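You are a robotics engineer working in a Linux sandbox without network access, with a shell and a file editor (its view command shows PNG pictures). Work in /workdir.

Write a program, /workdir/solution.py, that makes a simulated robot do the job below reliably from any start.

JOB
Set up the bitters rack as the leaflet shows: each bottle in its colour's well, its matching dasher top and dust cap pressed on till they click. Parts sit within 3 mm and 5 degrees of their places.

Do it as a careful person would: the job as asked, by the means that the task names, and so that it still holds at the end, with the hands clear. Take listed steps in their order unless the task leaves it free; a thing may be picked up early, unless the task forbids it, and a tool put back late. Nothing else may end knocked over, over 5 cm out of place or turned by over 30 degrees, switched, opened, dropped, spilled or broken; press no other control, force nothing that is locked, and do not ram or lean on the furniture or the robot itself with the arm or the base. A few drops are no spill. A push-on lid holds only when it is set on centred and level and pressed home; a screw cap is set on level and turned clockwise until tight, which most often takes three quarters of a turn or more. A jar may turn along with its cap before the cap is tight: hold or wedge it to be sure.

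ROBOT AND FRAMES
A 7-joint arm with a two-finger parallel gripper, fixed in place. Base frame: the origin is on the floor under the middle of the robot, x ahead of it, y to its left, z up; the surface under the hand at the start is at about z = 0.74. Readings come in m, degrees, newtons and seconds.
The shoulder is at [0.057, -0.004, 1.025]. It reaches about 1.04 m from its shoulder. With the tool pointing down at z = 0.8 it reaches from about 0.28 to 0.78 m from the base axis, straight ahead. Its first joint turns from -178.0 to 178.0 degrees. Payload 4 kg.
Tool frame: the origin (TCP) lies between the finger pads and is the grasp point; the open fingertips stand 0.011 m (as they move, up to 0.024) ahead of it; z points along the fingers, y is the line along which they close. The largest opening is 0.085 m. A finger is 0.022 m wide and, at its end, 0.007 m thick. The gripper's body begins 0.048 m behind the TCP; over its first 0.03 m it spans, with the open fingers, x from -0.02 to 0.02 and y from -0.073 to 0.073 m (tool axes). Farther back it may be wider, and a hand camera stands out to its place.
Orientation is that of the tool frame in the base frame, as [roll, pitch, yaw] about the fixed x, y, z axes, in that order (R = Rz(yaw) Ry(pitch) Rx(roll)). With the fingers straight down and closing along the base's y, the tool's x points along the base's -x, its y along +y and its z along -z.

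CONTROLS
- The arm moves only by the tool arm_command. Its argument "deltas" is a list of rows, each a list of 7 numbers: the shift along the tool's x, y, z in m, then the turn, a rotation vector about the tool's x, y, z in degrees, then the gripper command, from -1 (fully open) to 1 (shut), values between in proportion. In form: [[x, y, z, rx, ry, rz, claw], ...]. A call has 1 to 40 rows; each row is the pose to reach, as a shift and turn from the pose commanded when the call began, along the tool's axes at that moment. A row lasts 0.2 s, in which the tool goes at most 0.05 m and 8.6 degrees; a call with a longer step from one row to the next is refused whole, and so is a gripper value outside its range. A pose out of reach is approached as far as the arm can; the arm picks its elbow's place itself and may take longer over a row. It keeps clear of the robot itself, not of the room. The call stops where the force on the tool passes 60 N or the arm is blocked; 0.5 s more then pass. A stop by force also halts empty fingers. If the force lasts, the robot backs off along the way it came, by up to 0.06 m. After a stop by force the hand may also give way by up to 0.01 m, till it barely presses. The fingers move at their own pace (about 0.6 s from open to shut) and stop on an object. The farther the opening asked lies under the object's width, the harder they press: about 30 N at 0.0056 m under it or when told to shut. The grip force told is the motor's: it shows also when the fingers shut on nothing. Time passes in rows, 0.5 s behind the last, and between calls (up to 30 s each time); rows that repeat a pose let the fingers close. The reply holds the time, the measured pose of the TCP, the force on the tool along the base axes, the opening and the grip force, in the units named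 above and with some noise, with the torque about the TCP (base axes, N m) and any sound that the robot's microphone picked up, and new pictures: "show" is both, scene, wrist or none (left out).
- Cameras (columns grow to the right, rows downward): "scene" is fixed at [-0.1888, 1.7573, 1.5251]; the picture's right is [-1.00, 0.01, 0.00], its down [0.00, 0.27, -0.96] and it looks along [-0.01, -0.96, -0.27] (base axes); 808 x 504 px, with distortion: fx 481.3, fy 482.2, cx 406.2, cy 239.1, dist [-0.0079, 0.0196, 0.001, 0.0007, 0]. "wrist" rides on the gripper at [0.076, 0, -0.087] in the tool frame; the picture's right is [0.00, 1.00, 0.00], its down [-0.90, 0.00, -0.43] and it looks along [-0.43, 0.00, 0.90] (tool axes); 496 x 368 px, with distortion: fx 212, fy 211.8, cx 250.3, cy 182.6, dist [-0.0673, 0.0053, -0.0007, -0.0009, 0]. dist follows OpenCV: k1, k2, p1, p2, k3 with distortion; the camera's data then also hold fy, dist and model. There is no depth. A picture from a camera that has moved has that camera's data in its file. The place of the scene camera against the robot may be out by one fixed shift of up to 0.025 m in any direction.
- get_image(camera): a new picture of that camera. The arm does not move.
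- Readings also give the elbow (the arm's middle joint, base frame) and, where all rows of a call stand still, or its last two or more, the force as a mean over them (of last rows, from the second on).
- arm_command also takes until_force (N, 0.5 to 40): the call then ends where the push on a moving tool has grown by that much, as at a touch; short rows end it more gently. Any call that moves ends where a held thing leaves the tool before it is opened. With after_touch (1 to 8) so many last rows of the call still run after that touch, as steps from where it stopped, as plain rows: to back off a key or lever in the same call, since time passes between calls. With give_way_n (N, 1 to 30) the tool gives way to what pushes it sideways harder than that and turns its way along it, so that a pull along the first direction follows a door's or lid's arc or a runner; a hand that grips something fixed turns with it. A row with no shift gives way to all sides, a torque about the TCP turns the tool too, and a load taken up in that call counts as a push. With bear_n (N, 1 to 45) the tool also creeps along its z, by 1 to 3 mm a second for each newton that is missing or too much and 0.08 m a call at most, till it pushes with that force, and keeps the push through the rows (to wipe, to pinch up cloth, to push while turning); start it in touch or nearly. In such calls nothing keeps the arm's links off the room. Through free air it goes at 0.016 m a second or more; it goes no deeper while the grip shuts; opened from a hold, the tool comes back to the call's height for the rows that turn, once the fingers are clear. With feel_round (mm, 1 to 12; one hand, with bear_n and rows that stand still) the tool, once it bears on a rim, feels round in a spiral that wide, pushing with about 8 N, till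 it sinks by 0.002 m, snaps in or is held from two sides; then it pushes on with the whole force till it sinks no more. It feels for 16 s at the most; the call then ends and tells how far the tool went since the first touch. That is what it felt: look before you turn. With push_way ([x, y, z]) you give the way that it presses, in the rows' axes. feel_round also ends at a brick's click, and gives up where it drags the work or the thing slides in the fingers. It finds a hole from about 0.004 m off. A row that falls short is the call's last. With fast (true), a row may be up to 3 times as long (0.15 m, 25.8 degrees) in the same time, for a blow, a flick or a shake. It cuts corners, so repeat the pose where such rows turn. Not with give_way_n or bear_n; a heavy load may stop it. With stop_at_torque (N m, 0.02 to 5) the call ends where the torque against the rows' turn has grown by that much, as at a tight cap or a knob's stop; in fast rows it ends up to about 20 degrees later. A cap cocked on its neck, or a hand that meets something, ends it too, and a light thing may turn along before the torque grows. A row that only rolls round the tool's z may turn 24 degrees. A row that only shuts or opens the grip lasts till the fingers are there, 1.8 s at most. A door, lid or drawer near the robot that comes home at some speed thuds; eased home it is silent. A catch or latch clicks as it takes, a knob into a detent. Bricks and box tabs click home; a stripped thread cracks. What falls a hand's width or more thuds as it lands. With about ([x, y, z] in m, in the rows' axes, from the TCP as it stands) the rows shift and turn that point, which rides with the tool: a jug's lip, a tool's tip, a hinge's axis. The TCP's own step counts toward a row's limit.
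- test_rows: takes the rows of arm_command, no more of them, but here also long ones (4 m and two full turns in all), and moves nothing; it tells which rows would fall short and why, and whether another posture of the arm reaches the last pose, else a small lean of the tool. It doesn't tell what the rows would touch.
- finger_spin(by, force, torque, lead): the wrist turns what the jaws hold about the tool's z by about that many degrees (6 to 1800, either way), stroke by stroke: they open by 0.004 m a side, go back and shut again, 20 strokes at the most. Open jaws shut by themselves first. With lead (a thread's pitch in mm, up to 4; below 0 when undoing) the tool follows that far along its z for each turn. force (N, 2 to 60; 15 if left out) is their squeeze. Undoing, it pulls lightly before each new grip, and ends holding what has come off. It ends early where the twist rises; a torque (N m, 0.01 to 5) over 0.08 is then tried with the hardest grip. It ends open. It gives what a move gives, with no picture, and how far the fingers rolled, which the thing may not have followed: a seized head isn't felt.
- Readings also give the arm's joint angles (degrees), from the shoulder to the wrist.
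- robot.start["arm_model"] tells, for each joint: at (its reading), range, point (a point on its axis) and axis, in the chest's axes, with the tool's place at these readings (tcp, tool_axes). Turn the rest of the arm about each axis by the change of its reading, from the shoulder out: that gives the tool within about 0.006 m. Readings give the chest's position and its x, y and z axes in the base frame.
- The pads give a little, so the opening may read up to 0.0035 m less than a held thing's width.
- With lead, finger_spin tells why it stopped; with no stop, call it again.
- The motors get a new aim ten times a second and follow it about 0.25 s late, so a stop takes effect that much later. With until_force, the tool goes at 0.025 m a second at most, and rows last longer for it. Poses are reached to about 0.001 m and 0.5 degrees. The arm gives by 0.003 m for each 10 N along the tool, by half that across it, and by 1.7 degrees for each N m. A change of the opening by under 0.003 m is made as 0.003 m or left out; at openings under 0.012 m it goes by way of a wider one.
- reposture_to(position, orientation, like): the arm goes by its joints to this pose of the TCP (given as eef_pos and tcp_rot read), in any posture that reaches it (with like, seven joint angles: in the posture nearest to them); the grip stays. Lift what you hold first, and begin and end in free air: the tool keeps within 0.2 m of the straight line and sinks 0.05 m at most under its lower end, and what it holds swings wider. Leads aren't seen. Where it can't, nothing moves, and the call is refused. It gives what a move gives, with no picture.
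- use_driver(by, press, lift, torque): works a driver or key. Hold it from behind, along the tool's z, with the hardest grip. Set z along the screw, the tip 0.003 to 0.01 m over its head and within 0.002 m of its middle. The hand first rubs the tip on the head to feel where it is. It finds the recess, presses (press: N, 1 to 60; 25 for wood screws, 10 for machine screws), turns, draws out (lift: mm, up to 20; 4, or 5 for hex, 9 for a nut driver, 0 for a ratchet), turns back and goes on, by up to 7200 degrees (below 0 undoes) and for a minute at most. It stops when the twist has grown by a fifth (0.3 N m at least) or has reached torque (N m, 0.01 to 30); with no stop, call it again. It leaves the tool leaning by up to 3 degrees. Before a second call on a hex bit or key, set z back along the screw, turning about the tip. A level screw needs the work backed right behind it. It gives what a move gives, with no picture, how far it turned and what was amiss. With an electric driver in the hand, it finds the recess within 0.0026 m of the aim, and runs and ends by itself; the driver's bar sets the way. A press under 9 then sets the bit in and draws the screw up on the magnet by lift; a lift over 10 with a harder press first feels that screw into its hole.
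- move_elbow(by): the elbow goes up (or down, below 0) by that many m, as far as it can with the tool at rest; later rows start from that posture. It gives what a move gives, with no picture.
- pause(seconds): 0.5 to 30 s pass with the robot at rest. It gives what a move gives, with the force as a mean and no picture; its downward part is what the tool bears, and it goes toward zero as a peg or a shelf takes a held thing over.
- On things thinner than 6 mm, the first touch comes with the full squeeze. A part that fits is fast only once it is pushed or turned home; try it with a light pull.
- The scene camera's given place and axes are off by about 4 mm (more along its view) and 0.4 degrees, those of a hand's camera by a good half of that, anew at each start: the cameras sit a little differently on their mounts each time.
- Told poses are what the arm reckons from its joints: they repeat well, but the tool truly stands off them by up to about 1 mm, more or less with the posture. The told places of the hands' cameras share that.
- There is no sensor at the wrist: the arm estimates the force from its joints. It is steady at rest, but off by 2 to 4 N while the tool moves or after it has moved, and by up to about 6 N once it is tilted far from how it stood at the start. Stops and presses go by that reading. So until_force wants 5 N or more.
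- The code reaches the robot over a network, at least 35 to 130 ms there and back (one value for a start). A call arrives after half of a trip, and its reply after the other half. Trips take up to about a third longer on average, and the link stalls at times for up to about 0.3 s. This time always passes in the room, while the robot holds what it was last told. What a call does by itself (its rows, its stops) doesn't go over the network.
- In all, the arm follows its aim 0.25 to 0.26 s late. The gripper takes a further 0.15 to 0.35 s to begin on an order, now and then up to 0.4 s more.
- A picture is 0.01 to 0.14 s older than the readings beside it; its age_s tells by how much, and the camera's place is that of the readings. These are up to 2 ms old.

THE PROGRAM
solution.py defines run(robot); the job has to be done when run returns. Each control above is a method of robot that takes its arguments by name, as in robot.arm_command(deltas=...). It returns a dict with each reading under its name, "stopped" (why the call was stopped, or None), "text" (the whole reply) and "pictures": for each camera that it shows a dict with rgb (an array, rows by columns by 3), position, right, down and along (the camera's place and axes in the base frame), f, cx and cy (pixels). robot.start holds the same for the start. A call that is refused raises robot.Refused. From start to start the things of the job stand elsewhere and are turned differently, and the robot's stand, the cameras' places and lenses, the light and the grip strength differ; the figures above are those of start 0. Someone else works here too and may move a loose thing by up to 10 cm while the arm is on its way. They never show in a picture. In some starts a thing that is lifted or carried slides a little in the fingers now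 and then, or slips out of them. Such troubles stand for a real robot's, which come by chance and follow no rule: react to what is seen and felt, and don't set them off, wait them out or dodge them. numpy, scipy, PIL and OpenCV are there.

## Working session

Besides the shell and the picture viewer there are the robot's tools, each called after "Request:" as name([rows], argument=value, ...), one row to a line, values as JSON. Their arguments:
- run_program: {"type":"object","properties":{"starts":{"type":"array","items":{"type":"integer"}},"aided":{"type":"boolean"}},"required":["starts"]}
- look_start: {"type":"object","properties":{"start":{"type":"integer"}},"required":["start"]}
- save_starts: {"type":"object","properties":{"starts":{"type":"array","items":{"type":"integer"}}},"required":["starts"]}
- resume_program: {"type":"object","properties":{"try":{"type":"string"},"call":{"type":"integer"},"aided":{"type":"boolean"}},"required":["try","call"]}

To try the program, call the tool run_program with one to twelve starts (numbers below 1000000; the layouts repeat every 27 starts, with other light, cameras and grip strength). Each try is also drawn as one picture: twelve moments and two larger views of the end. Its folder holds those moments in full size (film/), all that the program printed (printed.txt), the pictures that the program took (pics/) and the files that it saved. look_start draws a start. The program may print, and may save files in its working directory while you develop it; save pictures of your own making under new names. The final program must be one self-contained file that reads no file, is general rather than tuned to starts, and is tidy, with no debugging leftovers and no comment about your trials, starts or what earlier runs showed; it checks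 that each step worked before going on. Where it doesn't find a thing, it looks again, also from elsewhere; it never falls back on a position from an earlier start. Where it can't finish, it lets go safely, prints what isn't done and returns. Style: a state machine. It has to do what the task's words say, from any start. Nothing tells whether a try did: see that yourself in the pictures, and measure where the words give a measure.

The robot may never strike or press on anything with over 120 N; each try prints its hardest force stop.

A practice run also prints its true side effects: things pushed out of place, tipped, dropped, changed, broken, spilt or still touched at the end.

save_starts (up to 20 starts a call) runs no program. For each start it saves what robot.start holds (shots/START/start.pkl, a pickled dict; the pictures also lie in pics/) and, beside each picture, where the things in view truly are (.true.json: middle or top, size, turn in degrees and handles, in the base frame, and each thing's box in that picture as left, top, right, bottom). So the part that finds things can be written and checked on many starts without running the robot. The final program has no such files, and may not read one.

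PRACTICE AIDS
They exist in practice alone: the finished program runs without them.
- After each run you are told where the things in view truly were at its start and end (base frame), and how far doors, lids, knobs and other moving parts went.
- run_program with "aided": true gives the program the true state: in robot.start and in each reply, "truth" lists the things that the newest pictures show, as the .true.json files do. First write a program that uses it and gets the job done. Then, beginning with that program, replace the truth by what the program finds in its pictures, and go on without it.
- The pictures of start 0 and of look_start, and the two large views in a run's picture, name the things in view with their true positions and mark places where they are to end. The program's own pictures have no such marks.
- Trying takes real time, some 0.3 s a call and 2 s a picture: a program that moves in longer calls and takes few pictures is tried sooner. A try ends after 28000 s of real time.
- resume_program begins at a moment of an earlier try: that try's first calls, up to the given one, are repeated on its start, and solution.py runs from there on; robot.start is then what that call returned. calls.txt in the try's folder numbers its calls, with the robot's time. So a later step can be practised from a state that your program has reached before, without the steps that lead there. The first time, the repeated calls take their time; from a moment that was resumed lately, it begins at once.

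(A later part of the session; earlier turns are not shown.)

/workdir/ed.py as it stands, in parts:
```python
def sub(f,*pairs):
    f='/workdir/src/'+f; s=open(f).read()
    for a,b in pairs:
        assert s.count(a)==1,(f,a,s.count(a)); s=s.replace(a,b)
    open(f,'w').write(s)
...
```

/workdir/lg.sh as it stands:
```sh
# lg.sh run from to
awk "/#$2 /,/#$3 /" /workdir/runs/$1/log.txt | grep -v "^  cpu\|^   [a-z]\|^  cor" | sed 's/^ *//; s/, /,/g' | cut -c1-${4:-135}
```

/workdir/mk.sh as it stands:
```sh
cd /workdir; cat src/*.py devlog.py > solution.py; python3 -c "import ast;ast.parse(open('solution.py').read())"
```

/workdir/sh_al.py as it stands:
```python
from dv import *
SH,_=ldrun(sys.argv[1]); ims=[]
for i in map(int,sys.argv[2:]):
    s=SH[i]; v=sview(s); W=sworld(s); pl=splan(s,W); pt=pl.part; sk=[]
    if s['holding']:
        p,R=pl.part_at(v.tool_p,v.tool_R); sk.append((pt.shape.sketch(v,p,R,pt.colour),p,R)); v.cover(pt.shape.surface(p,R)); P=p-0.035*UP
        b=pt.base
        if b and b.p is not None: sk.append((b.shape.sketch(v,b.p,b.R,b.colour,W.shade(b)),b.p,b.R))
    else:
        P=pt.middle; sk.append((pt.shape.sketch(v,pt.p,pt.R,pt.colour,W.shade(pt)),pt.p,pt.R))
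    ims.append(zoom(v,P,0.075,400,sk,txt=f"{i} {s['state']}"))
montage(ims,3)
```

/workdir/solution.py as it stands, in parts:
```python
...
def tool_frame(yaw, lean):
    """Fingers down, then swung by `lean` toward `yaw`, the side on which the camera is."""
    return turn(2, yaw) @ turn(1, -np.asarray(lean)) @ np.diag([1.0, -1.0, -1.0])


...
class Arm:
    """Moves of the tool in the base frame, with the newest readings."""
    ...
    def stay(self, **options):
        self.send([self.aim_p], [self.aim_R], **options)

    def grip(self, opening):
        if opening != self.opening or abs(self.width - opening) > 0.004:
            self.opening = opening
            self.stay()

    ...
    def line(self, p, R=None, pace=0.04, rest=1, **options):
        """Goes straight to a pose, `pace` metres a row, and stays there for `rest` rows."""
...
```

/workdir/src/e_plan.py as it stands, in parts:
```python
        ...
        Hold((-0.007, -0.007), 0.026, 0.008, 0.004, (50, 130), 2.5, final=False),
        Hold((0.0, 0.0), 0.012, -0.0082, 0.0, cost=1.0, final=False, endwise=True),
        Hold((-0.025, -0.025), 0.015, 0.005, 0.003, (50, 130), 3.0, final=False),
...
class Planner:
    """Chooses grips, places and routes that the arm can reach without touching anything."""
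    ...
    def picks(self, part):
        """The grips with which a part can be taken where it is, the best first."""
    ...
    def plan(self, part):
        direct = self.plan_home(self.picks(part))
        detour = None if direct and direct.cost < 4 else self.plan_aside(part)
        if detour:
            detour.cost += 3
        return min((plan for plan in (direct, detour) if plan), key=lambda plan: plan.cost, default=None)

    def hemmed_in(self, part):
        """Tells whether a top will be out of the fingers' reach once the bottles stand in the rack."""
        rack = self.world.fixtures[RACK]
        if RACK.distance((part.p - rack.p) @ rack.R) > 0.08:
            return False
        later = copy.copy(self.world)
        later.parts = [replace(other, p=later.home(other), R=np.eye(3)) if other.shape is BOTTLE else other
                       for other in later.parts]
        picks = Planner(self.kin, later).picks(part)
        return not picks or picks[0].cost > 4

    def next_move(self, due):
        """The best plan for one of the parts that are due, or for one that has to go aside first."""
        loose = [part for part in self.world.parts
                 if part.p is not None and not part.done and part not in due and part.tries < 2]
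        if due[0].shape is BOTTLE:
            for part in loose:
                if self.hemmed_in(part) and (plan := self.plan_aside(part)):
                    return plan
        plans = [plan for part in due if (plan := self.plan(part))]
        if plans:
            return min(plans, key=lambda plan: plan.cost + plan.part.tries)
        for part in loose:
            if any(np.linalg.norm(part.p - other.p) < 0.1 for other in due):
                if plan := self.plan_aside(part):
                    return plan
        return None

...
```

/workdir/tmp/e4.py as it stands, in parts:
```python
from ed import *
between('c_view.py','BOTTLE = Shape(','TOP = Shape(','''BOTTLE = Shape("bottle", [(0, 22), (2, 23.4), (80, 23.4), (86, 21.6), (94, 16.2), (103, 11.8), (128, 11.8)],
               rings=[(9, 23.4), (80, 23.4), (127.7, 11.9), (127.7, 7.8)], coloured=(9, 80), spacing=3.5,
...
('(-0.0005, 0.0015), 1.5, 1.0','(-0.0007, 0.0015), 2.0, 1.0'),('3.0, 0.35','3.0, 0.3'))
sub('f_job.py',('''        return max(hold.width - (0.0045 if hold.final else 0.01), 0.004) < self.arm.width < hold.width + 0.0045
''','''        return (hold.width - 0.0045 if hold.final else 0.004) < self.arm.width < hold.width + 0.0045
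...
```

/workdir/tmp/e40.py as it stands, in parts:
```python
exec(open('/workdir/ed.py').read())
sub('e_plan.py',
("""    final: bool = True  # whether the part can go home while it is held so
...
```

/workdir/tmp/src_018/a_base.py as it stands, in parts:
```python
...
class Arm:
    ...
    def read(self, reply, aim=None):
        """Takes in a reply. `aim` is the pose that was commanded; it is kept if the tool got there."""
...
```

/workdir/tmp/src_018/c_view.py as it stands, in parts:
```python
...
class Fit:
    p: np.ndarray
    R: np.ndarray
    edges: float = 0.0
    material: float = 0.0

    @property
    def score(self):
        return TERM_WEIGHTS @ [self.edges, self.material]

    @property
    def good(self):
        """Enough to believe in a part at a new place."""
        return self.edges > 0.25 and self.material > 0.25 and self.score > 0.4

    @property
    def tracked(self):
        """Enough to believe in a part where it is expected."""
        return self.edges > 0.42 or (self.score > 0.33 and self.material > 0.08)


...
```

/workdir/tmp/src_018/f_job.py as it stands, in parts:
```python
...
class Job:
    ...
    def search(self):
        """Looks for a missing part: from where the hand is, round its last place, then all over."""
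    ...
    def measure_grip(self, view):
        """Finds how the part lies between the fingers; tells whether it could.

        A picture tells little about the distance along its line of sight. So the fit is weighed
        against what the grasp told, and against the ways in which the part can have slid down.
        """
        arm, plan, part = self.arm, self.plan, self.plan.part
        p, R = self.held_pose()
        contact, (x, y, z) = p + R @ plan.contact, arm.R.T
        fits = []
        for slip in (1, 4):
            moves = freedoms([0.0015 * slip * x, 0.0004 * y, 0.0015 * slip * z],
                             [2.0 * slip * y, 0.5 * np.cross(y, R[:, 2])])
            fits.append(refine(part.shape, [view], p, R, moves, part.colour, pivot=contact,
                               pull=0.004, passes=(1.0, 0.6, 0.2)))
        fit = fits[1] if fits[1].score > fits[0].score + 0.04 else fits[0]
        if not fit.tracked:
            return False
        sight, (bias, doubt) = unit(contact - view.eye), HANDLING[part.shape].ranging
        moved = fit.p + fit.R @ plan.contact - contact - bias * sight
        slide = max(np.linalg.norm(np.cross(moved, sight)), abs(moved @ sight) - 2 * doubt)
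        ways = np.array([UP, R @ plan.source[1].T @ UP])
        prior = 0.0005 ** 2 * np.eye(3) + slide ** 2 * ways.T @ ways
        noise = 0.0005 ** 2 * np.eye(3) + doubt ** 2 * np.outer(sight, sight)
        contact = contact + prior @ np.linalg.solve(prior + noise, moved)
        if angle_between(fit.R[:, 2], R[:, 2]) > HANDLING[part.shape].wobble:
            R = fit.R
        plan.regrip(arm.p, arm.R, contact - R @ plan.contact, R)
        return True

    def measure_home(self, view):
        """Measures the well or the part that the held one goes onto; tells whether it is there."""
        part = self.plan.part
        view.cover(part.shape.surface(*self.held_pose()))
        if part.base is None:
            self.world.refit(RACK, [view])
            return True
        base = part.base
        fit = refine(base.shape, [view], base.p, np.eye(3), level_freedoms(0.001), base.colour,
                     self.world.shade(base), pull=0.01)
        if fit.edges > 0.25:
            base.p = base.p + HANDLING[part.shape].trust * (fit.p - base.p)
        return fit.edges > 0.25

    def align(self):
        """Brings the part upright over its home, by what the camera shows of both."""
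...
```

```bash
cd /workdir; cat runs/018_start22/printed.txt runs/018_start25/printed.txt | cut -c1-700; for r in 22 25; do grep -n -A7 "^ALIGN.*dust cap" runs/018_start$r/log.txt | grep -v "    #\|cpu" | cut -c1-130; done
```

```text
The rack is set up.
cpu 216 CARRY>RECOVER@74; lose purple bottle in RECOVER; CHOOSE>SEARCH@76; ALIGN>CARRY@310; ALIGN>CARRY@314; lose yellow dasher top in ALIGN; ALIGN>SET_DOWN@321; CHOOSE>SEARCH@328; APPROACH>PRESS@338
The rack is set up.
cpu 245 aside purple dasher top; lose purple bottle in ALIGN; ALIGN>SET_DOWN@219; CHOOSE>SEARCH@228; APPROACH>CHOOSE@269; APPROACH>CHOOSE@271; APPROACH>VERIFY@276
542:ALIGN purple dust cap
545-  shot 48
546-  fit dust cap d[-0.6, -0.6, -1.1] a1.8 e0.64 m0.27 err[-0.9, -1.4, -1.0] tilt 1.9/0
547-  fit dust cap d[-1.1, -1.6, -3.0] a2.3 e0.64 m0.28 err[-1.5, -2.6, -2.9] tilt 2.4/0
548-  grip True err[-0.2, -0.5, 0.4] tilt 0.1/0
549-  fit dasher top d[-0.3, 0.1, 0.0] a0.0 e0.61 m0.69 err[-0.4, -0.4, 0.0] tilt 0.0/0
--
596:ALIGN orange dust cap
599-  shot 52
600-  fit dust cap d[-0.0, -0.7, -0.3] a2.6 e0.61 m0.56 err[-1.1, -1.6, -0.4] tilt 2.6/1
601-  fit dust cap d[-1.0, -1.9, -3.4] a4.1 e0.59 m0.58 err[-2.0, -3.4, -3.4] tilt 4.1/1
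602-  grip True err[-0.6, -0.7, 0.9] tilt 0.0/1
603-  fit dasher top d[0.3, -0.2, 0.0] a0.0 e0.55 m0.74 err[-0.3, 0.2, 0.0] tilt 0.0/0
--
651:ALIGN green dust cap
654-  shot 56
655-  fit dust cap d[-0.8, -0.1, -0.5] a0.3 e0.58 m0.23 err[-1.2, -0.6, -1.5] tilt 0.2/0
656-  fit dust cap d[-1.1, -0.4, -2.8] a1.6 e0.54 m0.24 err[-2.0, -1.0, -3.8] tilt 1.6/0
657-  grip True err[-0.6, -0.4, -0.6] tilt 0.2/0
658-  fit dasher top d[-0.1, -0.1, 0.0] a0.0 e0.56 m0.75 err[0.1, -0.5, 0.0] tilt 0.0/0
--
705:ALIGN yellow dust cap
708-  shot 60
709-  fit dust cap d[0.5, 0.5, 0.1] a1.6 e0.56 m0.23 err[0.2, 1.0, -1.0] tilt 1.6/0
710-  fit dust cap d[8.3, -7.8, 0.3] a11.9 e0.61 m0.63 err[6.1, -5.1, -1.1] tilt 11.8/0
711-  grip True err[1.9, -0.9, -17.4] tilt 11.8/0
712-  fit dasher top d[-0.0, 1.3, 0.0] a0.0 e0.62 m0.89 err[-1.0, 0.8, 0.0] tilt 0.0/0
--
718:ALIGN yellow dust cap
721-  shot 61
722-  fit dust cap d[-4.6, 2.8, 0.8] a15.9 e0.37 m0.49 err[-2.0, 1.9, -17.5] tilt 15.9/12
723-  fit dust cap d[-8.6, 8.6, -5.9] a24.3 e0.40 m0.84 err[-5.0, 5.7, -24.9] tilt 24.3/12
724-  grip True err[-2.3, 3.2, -17.3] tilt 24.3/12
725-  fit dasher top d[1.2, -0.4, 0.0] a0.0 e0.54 m0.41 err[0.2, 0.2, 0.0] tilt 0.0/0
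--
732:ALIGN yellow dust cap
735-  shot 62
736-  fit dust cap d[1.1, -1.2, 9.2] a0.1 e0.53 m0.32 err[4.1, -3.8, -7.9] tilt 0.2/12
737-  fit dust cap d[-5.4, 5.3, 14.5] a2.1 e0.65 m0.48 err[-2.0, 2.4, -2.5] tilt 2.2/12
738-  grip True err[0.7, -0.2, 2.8] tilt 0.1/12
739-  fit dasher top d[-0.3, -0.9, 0.0] a0.0 e0.60 m0.67 err[-0.3, -0.6, 0.0] tilt 0.0/0
--
837:ALIGN yellow dust cap
840-  shot 71
841-  fit dust cap d[-0.5, 0.0, -0.0] a1.1 e0.64 m0.65 err[-1.4, -0.4, 0.1] tilt 1.2/0
842-  fit dust cap d[-0.8, 0.0, -0.7] a1.4 e0.64 m0.66 err[-1.8, -0.4, -0.6] tilt 1.5/0
843-  grip True err[-0.8, -0.4, 0.7] tilt 0.1/0
844-  fit dasher top d[0.6, 0.5, 0.0] a0.0 e0.62 m0.78 err[-0.0, -0.1, 0.0] tilt 0.0/0
689:ALIGN purple dust cap
692-  shot 72
693-  fit dust cap d[-1.3, -1.2, -2.0] a1.8 e0.63 m0.24 err[-1.8, -1.6, -1.5] tilt 1.8/0
694-  fit dust cap d[-1.8, -1.7, -3.3] a2.3 e0.61 m0.23 err[-2.4, -2.2, -2.8] tilt 2.3/0
695-  grip True err[-0.4, -0.2, 1.2] tilt 0.0/0
696-  fit dasher top d[0.6, 0.1, 0.0] a0.0 e0.64 m0.54 err[-0.1, 0.7, 0.0] tilt 0.0/0
--
742:ALIGN green dust cap
745-  shot 76
746-  fit dust cap d[-0.1, -1.1, -1.4] a2.5 e0.66 m0.27 err[-1.3, -1.4, -2.1] tilt 2.4/0
747-  fit dust cap d[-1.2, -2.0, -4.1] a3.0 e0.64 m0.27 err[-2.5, -2.6, -4.8] tilt 3.0/0
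748-  grip True err[-0.5, -0.4, -0.4] tilt 0.1/0
749-  fit dasher top d[0.4, 0.2, 0.0] a0.0 e0.61 m0.64 err[-0.2, -0.0, 0.0] tilt 0.0/0
--
796:ALIGN orange dust cap
799-  shot 80
800-  fit dust cap d[-1.2, -0.1, -1.5] a1.8 e0.59 m0.44 err[-2.2, -0.4, -2.4] tilt 1.9/0
801-  fit dust cap d[-2.0, -0.3, -3.3] a3.3 e0.56 m0.44 err[-3.4, -0.7, -4.2] tilt 3.4/0
802-  grip True err[-0.8, -0.1, -0.5] tilt 0.1/0
803-  fit dasher top d[0.1, -0.2, 0.0] a0.0 e0.59 m0.68 err[0.1, -0.3, 0.0] tilt 0.0/0
--
850:ALIGN yellow dust cap
853-  shot 84
854-  fit dust cap d[-1.8, 0.1, -1.4] a1.7 e0.56 m0.55 err[-2.2, 0.6, -1.5] tilt 1.7/0
855-  fit dust cap d[-2.2, 0.1, -2.3] a2.1 e0.56 m0.55 err[-2.8, 0.5, -2.4] tilt 2.1/0
856-  grip True err[-0.2, 0.5, 1.1] tilt 0.1/0
857-  fit dasher top d[1.4, 0.1, 0.0] a0.0 e0.59 m0.80 err[-0.4, 0.1, 0.0] tilt 0.0/0
```

```bash
cd /workdir; python3 sh_al.py 018_start22 48 52 56 60 61 71
```

```text
(no output)
```

View /workdir/tmp/a.png

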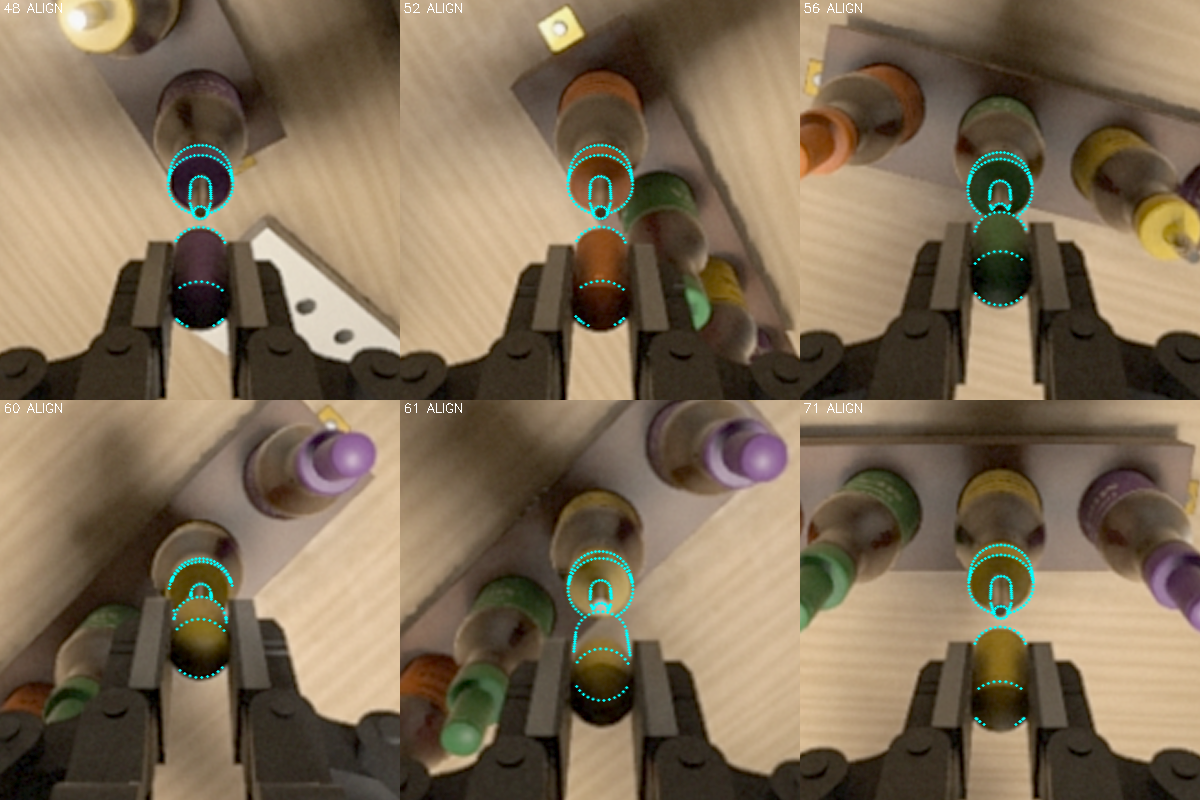

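```bash
cd /workdir; nproc; cat > t32.py <<'EOF'
import re,glob
rows=[]
for f in sorted(glob.glob('runs/01[378]_*/log.txt')):
    L=open(f).read().split('\n')
    for i,l in enumerate(L):
        if l.startswith('  grip ') and L[i-1].startswith('  fit') and L[i-2].startswith('  fit'):
            def ps(x):
                m=re.search(r'fit (.*) d\[(.*?)\] a(\S+) e(\S+) m(\S+) (?:err\[(.*?)\] tilt (\S+)/(\S+))?',x); return m.groups()
            a,b=ps(L[i-2]),ps(L[i-1])
            ea,ma,eb,mb=map(float,(a[3],a[4],b[3],b[4]))
            if eb+.3*mb>ea+.3*ma+0.025 or ea<0.42: print(f[5:-8],i,a[0][:6],'N',a[1],a[2],ea,ma,'|W',b[1],b[2],eb,mb,'|errN',a[5],'errW',b[5],a[6],b[6],a[7])
            rows.append(ea)
print(len(rows))
EOF
python3 t32.py | sed 's/, /,/g'
```

```text
2
017_start0 534 dasher N 0.5,-0.0,-1.0 0.3 0.56 0.55 |W 5.2,1.3,-5.0 2.1 0.57 0.62 |errN 0.2,0.1,-0.9 errW 4.8,1.3,-4.9 0.3 2.1 1
017_start3 712 dust c N -0.9,0.1,-1.5 2.1 0.57 0.49 |W -1.8,-0.8,-2.9 2.4 0.6 0.51 |errN -1.7,0.3,-2.2 errW -2.7,-0.6,-3.6 2.2 2.5 0
017_start9 655 dust c N -0.6,0.5,-0.4 1.3 0.57 0.42 |W -1.9,-0.1,-2.9 2.8 0.62 0.42 |errN -1.6,-0.2,-1.5 errW -3.3,-0.7,-4.0 1.3 2.8 0
018_start22 710 dust c N 0.5,0.5,0.1 1.6 0.56 0.23 |W 8.3,-7.8,0.3 11.9 0.61 0.63 |errN 0.2,1.0,-1.0 errW 6.1,-5.1,-1.1 1.6 11.8 0
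018_start22 723 dust c N -4.6,2.8,0.8 15.9 0.37 0.49 |W -8.6,8.6,-5.9 24.3 0.4 0.84 |errN -2.0,1.9,-17.5 errW -5.0,5.7,-24.9 15.9 24.3 12
018_start22 737 dust c N 1.1,-1.2,9.2 0.1 0.53 0.32 |W -5.4,5.3,14.5 2.1 0.65 0.48 |errN 4.1,-3.8,-7.9 errW -2.0,2.4,-2.5 0.2 2.2 12
018_start22 744 dust c N -3.3,2.3,-3.0 2.3 0.62 0.33 |W 1.9,-2.0,-1.5 12.7 0.67 0.7 |errN -2.3,2.5,-0.5 errW -0.1,0.6,0.7 2.2 12.7 12
302
```

```bash
cd /workdir; cat > tmp/e41.py <<'EOF'
exec(open('/workdir/ed.py').read())
sub('e_plan.py',
("""        picks = Planner(self.kin, later).picks(part)
        return not picks or picks[0].cost > 4
""","""        return not any(plan.hold.final and plan.cost < 4 for plan in Planner(self.kin, later).picks(part))
"""),
("part not in due and part.tries < 2]","part not in due and part.tries < 4]"),
("cost=1.0, final=False, endwise=True","cost=1.5, final=False, endwise=True"))
sub('c_view.py',
("""    @property
    def good(self):
""","""    @property
    def hidden(self):
        return self.edges == 0

    @property
    def good(self):
"""))
sub('f_job.py',
("fit = fits[1] if fits[1].score > fits[0].score + 0.04 else fits[0]","fit = fits[1] if fits[1].edges > fits[0].edges + 0.07 else fits[0]"),
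("""        return fit.edges > 0.25

    def align""","""        return fit.edges > 0.25 or fit.hidden

    def align"""),
("goes onto; tells whether it is there.","goes onto; tells whether it may be there."))
EOF
python3 -c "exec(open('tmp/e41.py').read())"; sh mk.sh
```

```text
(no output)
```

Request:
run_program(starts=[8,35,3,6], aided=true)

```text
start 8: the program ran to its end; ended at 638 s after 336 calls; force stops 0; side effects: none; picture: runs/020_start8/film.png
truly, at the start (base frame, m): bitters bottle middle [0.78, 0.13, 0.804], turned 57.0 degrees; bitters bottle middle [0.499, 0.455, 0.804], turned -167.0 degrees; bitters bottle middle [0.532, 0.153, 0.804], turned -2.0 degrees; bitters bottle middle [0.708, 0.286, 0.804], turned 171.0 degrees; dasher top middle [0.569, 0.0, 0.755], turned -86.0 degrees; dust cap middle [0.479, -0.202, 0.777], turned -103.0 degrees; dasher top middle [0.41, 0.022, 0.753], turned -33.0 degrees; dust cap middle [0.469, -0.249, 0.777], turned -103.0 degrees; dasher top middle [0.621, -0.124, 0.753], turned -140.0 degrees; dust cap middle [0.458, -0.295, 0.777], turned -103.0 degrees; dasher top middle [0.634, -0.344, 0.753], turned 55.0 degrees; dust cap middle [0.49, -0.155, 0.777], turned -103.0 degrees; drying block middle [0.503, -0.232, 0.756], turned -103.0 degrees
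truly, at the end (base frame, m): bitters bottle middle [0.63, 0.171, 0.814], turned 87.0 degrees; bitters bottle middle [0.631, 0.097, 0.814], turned -167.0 degrees; bitters bottle middle [0.63, 0.024, 0.814], turned -2.0 degrees; bitters bottle middle [0.63, -0.051, 0.814], turned 172.0 degrees; dasher top middle [0.63, 0.171, 0.888], turned 178.0 degrees; dust cap middle [0.63, 0.171, 0.905], turned -104.0 degrees; dasher top middle [0.631, 0.097, 0.888], turned -150.0 degrees; dust cap middle [0.631, 0.097, 0.905], turned -103.0 degrees; dasher top middle [0.63, 0.024, 0.888], turned 148.0 degrees; dust cap middle [0.63, 0.024, 0.905], turned -103.0 degrees; dasher top middle [0.63, -0.051, 0.888], turned -150.0 degrees; dust cap middle [0.63, -0.051, 0.905], turned -109.0 degrees; drying block middle [0.503, -0.232, 0.756], turned -103.0 degrees; leaflet middle [0.804, -0.256, 0.873], turned -91.0 degrees
The rack is set up.
cpu 141 aside orange dasher top; refused@184; refused@186; refused@186

start 35: the program ran to its end; ended at 665 s after 347 calls; force stops 0; side effects: none; picture: runs/020_start35/film.png
truly, at the start (base frame, m): bitters bottle middle [0.78, 0.13, 0.804], turned 57.0 degrees; bitters bottle middle [0.499, 0.455, 0.804], turned -167.0 degrees; bitters bottle middle [0.532, 0.153, 0.804], turned -2.0 degrees; bitters bottle middle [0.708, 0.286, 0.804], turned 171.0 degrees; dasher top middle [0.569, 0.0, 0.755], turned -86.0 degrees; dust cap middle [0.479, -0.202, 0.777], turned -103.0 degrees; dasher top middle [0.41, 0.022, 0.753], turned -33.0 degrees; dust cap middle [0.469, -0.249, 0.777], turned -103.0 degrees; dasher top middle [0.621, -0.124, 0.753], turned -140.0 degrees; dust cap middle [0.458, -0.295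, 0.777], turned -103.0 degrees; dasher top middle [0.634, -0.344, 0.753], turned 55.0 degrees; dust cap middle [0.49, -0.155, 0.777], turned -103.0 degrees
truly, at the end (base frame, m): bitters bottle middle [0.631, 0.171, 0.814], turned 41.0 degrees; bitters bottle middle [0.63, 0.097, 0.814], turned -167.0 degrees; bitters bottle middle [0.631, 0.023, 0.814], turned -2.0 degrees; bitters bottle middle [0.631, -0.051, 0.814], turned 152.0 degrees; dasher top middle [0.631, 0.171, 0.888], turned -44.0 degrees; dust cap middle [0.631, 0.171, 0.905], turned -104.0 degrees; dasher top middle [0.63, 0.097, 0.888], turned 164.0 degrees; dust cap middle [0.63, 0.098, 0.906], turned -88.0 degrees; dasher top middle [0.631, 0.023, 0.888], turned 151.0 degrees; dust cap middle [0.631, 0.023, 0.906], turned -88.0 degrees; dasher top middle [0.631, -0.051, 0.888], turned -61.0 degrees; dust cap middle [0.631, -0.051, 0.905], turned -103.0 degrees; drying block middle [0.503, -0.232, 0.756], turned -103.0 degrees; leaflet middle [0.804, -0.256, 0.873], turned -91.0 degrees
The rack is set up.
cpu 162 aside orange dasher top; thud@36; CARRY>RECOVER@36; lose orange dasher top in RECOVER; CHOOSE>SEARCH@38; thud@129; CARRY>RECOVER@129; lose purple dasher top in RECOVER; CHOOSE>SEARCH@131; refused@143

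start 3: the program ran to its end; ended at 628 s after 333 calls; force stops 0; side effects: none; picture: runs/020_start3/film.png
truly, at the start (base frame, m): bitters bottle middle [0.631, 0.419, 0.804], turned -17.0 degrees; bitters bottle middle [0.583, 0.115, 0.804], turned -45.0 degrees; bitters bottle middle [0.472, 0.132, 0.804], turned 13.0 degrees; bitters bottle middle [0.818, 0.125, 0.804], turned -14.0 degrees; dasher top middle [0.43, -0.136, 0.756], turned -52.0 degrees; dasher top middle [0.609, -0.161, 0.753], turned 24.0 degrees; dust cap middle [0.606, -0.271, 0.777], turned -86.0 degrees
truly, at the end (base frame, m): bitters bottle middle [0.681, 0.071, 0.814], turned -62.0 degrees; bitters bottle middle [0.681, -0.003, 0.814], turned -45.0 degrees; bitters bottle middle [0.679, -0.077, 0.814], turned 15.0 degrees; bitters bottle middle [0.68, -0.151, 0.814], turned -59.0 degrees; dasher top middle [0.681, 0.071, 0.888], turned 134.0 degrees; dust cap middle [0.681, 0.071, 0.905], turned -85.0 degrees; dasher top middle [0.681, -0.003, 0.888], turned 117.0 degrees; dust cap middle [0.681, -0.003, 0.905], turned -72.0 degrees; dasher top middle [0.679, -0.077, 0.888], turned -149.0 degrees; dust cap middle [0.68, -0.078, 0.906], turned -71.0 degrees; dasher top middle [0.68, -0.151, 0.888], turned -167.0 degrees; dust cap middle [0.68, -0.151, 0.905], turned -90.0 degrees
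The rack is set up.
cpu 140 aside green dasher top

start 6: the program ran to its end; ended at 668 s after 358 calls; force stops 0; side effects: none; picture: runs/020_start6/film.png
truly, at the start (base frame, m): bitters bottle middle [0.425, 0.091, 0.804], turned -9.0 degrees; bitters bottle middle [0.506, 0.205, 0.804], turned -23.0 degrees; bitters bottle middle [0.801, 0.196, 0.804], turned 64.0 degrees; bitters bottle middle [0.633, 0.483, 0.804], turned 25.0 degrees; dasher top middle [0.622, -0.02, 0.756], turned -112.0 degrees; dust cap middle [0.473, -0.209, 0.777], turned -80.0 degrees; dasher top middle [0.478, -0.392, 0.753], turned -169.0 degrees; dust cap middle [0.481, -0.257, 0.777], turned -80.0 degrees; dasher top middle [0.655, -0.155, 0.753], turned 73.0 degrees; dust cap middle [0.49, -0.304, 0.777], turned -80.0 degrees; dasher top middle [0.58, -0.429, 0.753], turned 163.0 degrees; dust cap middle [0.464, -0.162, 0.777], turned -80.0 degrees; drying block middle [0.507, -0.228, 0.756], turned -80.0 degrees
truly, at the end (base frame, m): bitters bottle middle [0.68, 0.122, 0.814], turned -9.0 degrees; bitters bottle middle [0.681, 0.047, 0.814], turned -22.0 degrees; bitters bottle middle [0.68, -0.028, 0.814], turned 64.0 degrees; bitters bottle middle [0.68, -0.101, 0.814], turned -50.0 degrees; dasher top middle [0.68, 0.122, 0.888], turned 101.0 degrees; dust cap middle [0.68, 0.122, 0.905], turned -82.0 degrees; dasher top middle [0.681, 0.047, 0.888], turned 150.0 degrees; dust cap middle [0.681, 0.047, 0.905], turned -97.0 degrees; dasher top middle [0.68, -0.028, 0.888], turned -116.0 degrees; dust cap middle [0.68, -0.028, 0.906], turned -79.0 degrees; dasher top middle [0.68, -0.101, 0.888], turned -119.0 degrees; dust cap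 middle [0.68, -0.101, 0.905], turned -81.0 degrees; drying block middle [0.507, -0.228, 0.756], turned -80.0 degrees
The rack is set up.
cpu 152 aside yellow dasher top; aside orange dasher top; refused@236
```

```bash
cd /workdir; for r in 8 35 3 6; do grep "plan.*spot \[" runs/020_start$r/log.txt; done; sh lg.sh 020_start8 31 42; echo; sh lg.sh 020_start35 32 38; echo;  sh lg.sh 020_start35 125 130
```

```text
  plan orange dasher top cost 2.7 beta -90 w 0.012 open 0.026 spot [0.44, 0.28, 0.754]
  plan orange dasher top cost 2.6 beta -90 w 0.012 open 0.036 spot [0.44, 0.28, 0.754]
  plan green dasher top cost 3.9 beta -90 w 0.012 open 0.036 spot [0.52, -0.04, 0.753]
  plan yellow dasher top cost 3.0 beta -90 w 0.012 open 0.036 spot [0.34, -0.38, 0.753]
  plan orange dasher top cost 2.8 beta -90 w 0.012 open 0.026 spot [0.52, -0.0, 0.754]
#31 t83.9 p[0.5541,-0.0125,0.823] w0.0264 F[-2.6,-0.3,1.4] q[-19,37,-6,109,-41,30,27]  
#32 t84.8 p[0.5544,-0.0123,0.8235] w0.0264 F[-2.4,0.0,1.4] q[-19,37,-6,109,-41,30,27]  
shot 12
observe True d[-0.5,0.0,0.0] a0.9 err[-0.4,-0.2,0.9] tilt 66.0/67
GRASP orange dasher top
#33 t87.0 p[0.5537,-0.0122,0.8129] w0.0264 F[-2.3,-0.7,1.2] q[-20,38,-6,110,-42,28,28]  
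#34 t89.3 p[0.5537,-0.012,0.7836] w0.0264 F[-2.0,-0.1,2.3] q[-22,42,-9,110,-45,24,32]  
#35 t90.7 p[0.5537,-0.0121,0.7835] w0.0121 F[-1.3,-0.5,2.2] q[-22,42,-9,110,-45,24,32]  
CARRY orange dasher top
#36 t92.9 p[0.5533,-0.0118,0.9371] w0.0121 F[-1.1,0.1,0.3] q[-15,24,1,103,-32,47,13]  
#37 t95.3 p[0.4402,0.2638,0.9363] w0.0121 F[-0.1,-0.7,0.6] q[18,27,0,99,-30,58,34]  
#38 t96.3 p[0.4402,0.2637,0.9363] w0.0121 F[-0.2,-0.6,0.6] q[18,27,0,99,-30,58,34]  
SET_DOWN orange dasher top
#39 t97.3 p[0.4402,0.2637,0.9363] w0.0121 F[-0.1,-0.5,0.5] q[18,27,0,99,-30,58,34]  
#40 t99.2 p[0.4401,0.264,0.8183] w0.0121 F[-1.4,0.1,0.9] q[15,39,-4,106,-35,41,44]  
#41 t101.7 p[0.4397,0.2635,0.7832] w0.0121 F[-1.0,0.1,1.9] q[14,43,-6,107,-37,37,48] STOP:10: the force on the tool changed b 
#42 t103.0 p[0.44,0.2639,0.7832] w0.0361 F[-1.0,0.9,0.6] q[14,43,-6,107,-37,37,48]  

#32 t83.1 p[0.5541,-0.013,0.823] w0.0363 F[-0.1,-0.4,2.4] q[-20,37,-6,109,-40,31,27]  
shot 12
observe True d[-0.4,0.3,0.0] a1.4 err[-0.4,-0.5,0.9] tilt 66.0/67
GRASP orange dasher top
#33 t85.3 p[0.5536,-0.0132,0.8126] w0.0363 F[-0.1,-1.3,2.4] q[-20,38,-7,110,-42,28,28]  
#34 t87.5 p[0.5537,-0.0128,0.7836] w0.0363 F[-0.3,-0.6,3.9] q[-22,42,-10,110,-44,24,31]  
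#35 t88.9 p[0.5538,-0.0129,0.7839] w0.012 F[-0.3,-0.8,4.0] q[-22,42,-10,110,-44,24,31]  
CARRY orange dasher top
#36 t91.2 p[0.5532,-0.0132,0.9373] w0.0 F[-1.1,-0.5,1.3] q[-16,25,0,102,-32,47,13] STOP:8: the held thing left the tool; th {'heard': '
RECOVER orange dasher top
#37 t92.5 p[0.5532,-0.0132,0.9371] w0.036 F[-1.2,-0.6,1.2] q[-16,25,0,102,-32,47,13]  
LOSE orange dasher top [0.553,-0.013,0.937]
#38 t94.5 p[0.5532,-0.0132,0.9371] w0.036 F[-1.0,-0.6,1.4] q[-16,25,0,102,-32,47,13]  

#125 t250.6 p[0.629,-0.3512,0.7678] w0.0504 F[-0.7,0.9,3.7] q[-41,66,0,49,-21,68,-76]  
#126 t252.4 p[0.629,-0.3513,0.7682] w0.0261 F[-0.7,0.7,3.7] q[-41,66,0,49,-21,68,-76]  
CARRY purple dasher top
#127 t254.6 p[0.6286,-0.3514,0.9317] w0.0261 F[-1.6,-0.7,0.4] q[-40,58,1,37,-21,88,-83]  
#128 t259.5 p[0.5665,-0.4405,1.0002] w0.0261 F[0.7,1.2,0.2] q[-37,28,1,94,24,17,-50]  
#129 t261.1 p[0.5869,-0.4323,0.9914] w0.0 F[2.1,0.3,0.6] q[-40,29,-3,96,25,11,-43] STOP:left the tool; the commanded pose i {'heard': '
RECOVER purple dasher top
#130 t262.7 p[0.586,-0.4323,0.9921] w0.0495 F[1.9,-0.5,1.1] q[-40,29,-3,96,25,11,-43]  
```

```bash
cd /workdir; tail -2 runs/020_start35/calls.txt | cut -c1-200; cat src/*.py > solution.py; cat >> solution.py <<'EOF'

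def run(robot):
    arm=Arm(robot); R=tool_frame(0,0)
    for y in (0.098,0.023):
        arm.grip(0.04)
        arm.line(np.array([0.63,y,0.97]),R,pace=0.02)
        arm.line(np.array([0.63,y,0.925]),R,pace=0.01)
        arm.grip(0.0); print('w',arm.width)
        arm.line(np.array([0.63,y,0.940]),R,pace=0.003); arm.stay(show='both')
        print(arm.p,arm.width,arm.reply['wrist_force'],[(t['name'],t['centre']) for t in arm.reply['truth'] if abs(t['centre'][1]-y)<0.01])
        arm.line(np.array([0.63,y,0.925]),R,pace=0.003)
        arm.grip(0.04); arm.line(np.array([0.63,y,0.97]),R,pace=0.02)
EOF
```

```text
345 664.2 s arm_command
346 665.0 s arm_command
```

Request:
resume_program(try="020_start35", call=347, aided=true)

```text
refused: call: 1 to 346 in that try
```

Request:
resume_program(try="020_start35", call=346, aided=true)

```text
start 35: the program ran to its end; ended at 691 s after 17 calls; force stops 0; side effects: none; picture: runs/021_start35/film.png
truly, at the start (base frame, m): bitters bottle middle [0.78, 0.13, 0.804], turned 57.0 degrees; bitters bottle middle [0.499, 0.455, 0.804], turned -167.0 degrees; bitters bottle middle [0.532, 0.153, 0.804], turned -2.0 degrees; bitters bottle middle [0.708, 0.286, 0.804], turned 171.0 degrees; dasher top middle [0.569, 0.0, 0.755], turned -86.0 degrees; dust cap middle [0.479, -0.202, 0.777], turned -103.0 degrees; dasher top middle [0.41, 0.022, 0.753], turned -33.0 degrees; dust cap middle [0.469, -0.249, 0.777], turned -103.0 degrees; dasher top middle [0.621, -0.124, 0.753], turned -140.0 degrees; dust cap middle [0.458, -0.295, 0.777], turned -103.0 degrees; dasher top middle [0.634, -0.344, 0.753], turned 55.0 degrees; dust cap middle [0.49, -0.155, 0.777], turned -103.0 degrees
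truly, at the end (base frame, m): bitters bottle middle [0.631, 0.171, 0.814], turned 41.0 degrees; bitters bottle middle [0.63, 0.097, 0.814], turned -167.0 degrees; bitters bottle middle [0.631, 0.023, 0.814], turned -2.0 degrees; bitters bottle middle [0.631, -0.051, 0.814], turned 152.0 degrees; dasher top middle [0.631, 0.171, 0.888], turned -40.0 degrees; dust cap middle [0.631, 0.171, 0.905], turned -102.0 degrees; dasher top middle [0.63, 0.097, 0.888], turned 164.0 degrees; dust cap middle [0.631, 0.098, 0.906], turned -88.0 degrees; dasher top middle [0.631, 0.023, 0.888], turned 150.0 degrees; dust cap middle [0.631, 0.023, 0.905], turned -88.0 degrees; dasher top middle [0.631, -0.051, 0.888], turned -61.0 degrees; dust cap middle [0.631, -0.051, 0.905], turned -103.0 degrees; leaflet middle [0.804, -0.256, 0.873], turned -91.0 degrees; drying block middle [0.503, -0.232, 0.756], turned -103.0 degrees
w 0.0159
[0.6307 0.0982 0.9406] 0.0159 [-0.8, 0.3, -0.1] [('bitters bottle', [0.63, 0.098, 0.828]), ('dasher top', [0.63, 0.098, 0.903]), ('dust cap', [0.63, 0.098, 0.921])]
w 0.0159
[0.6301 0.0227 0.9405] 0.0159 [-1.6, -0.1, -1.6] [('bitters bottle', [0.631, 0.023, 0.829]), ('dasher top', [0.631, 0.023, 0.903]), ('dust cap', [0.631, 0.023, 0.92])]
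```

```bash
cd /workdir; sh mk.sh
```

```text
(no output)
```

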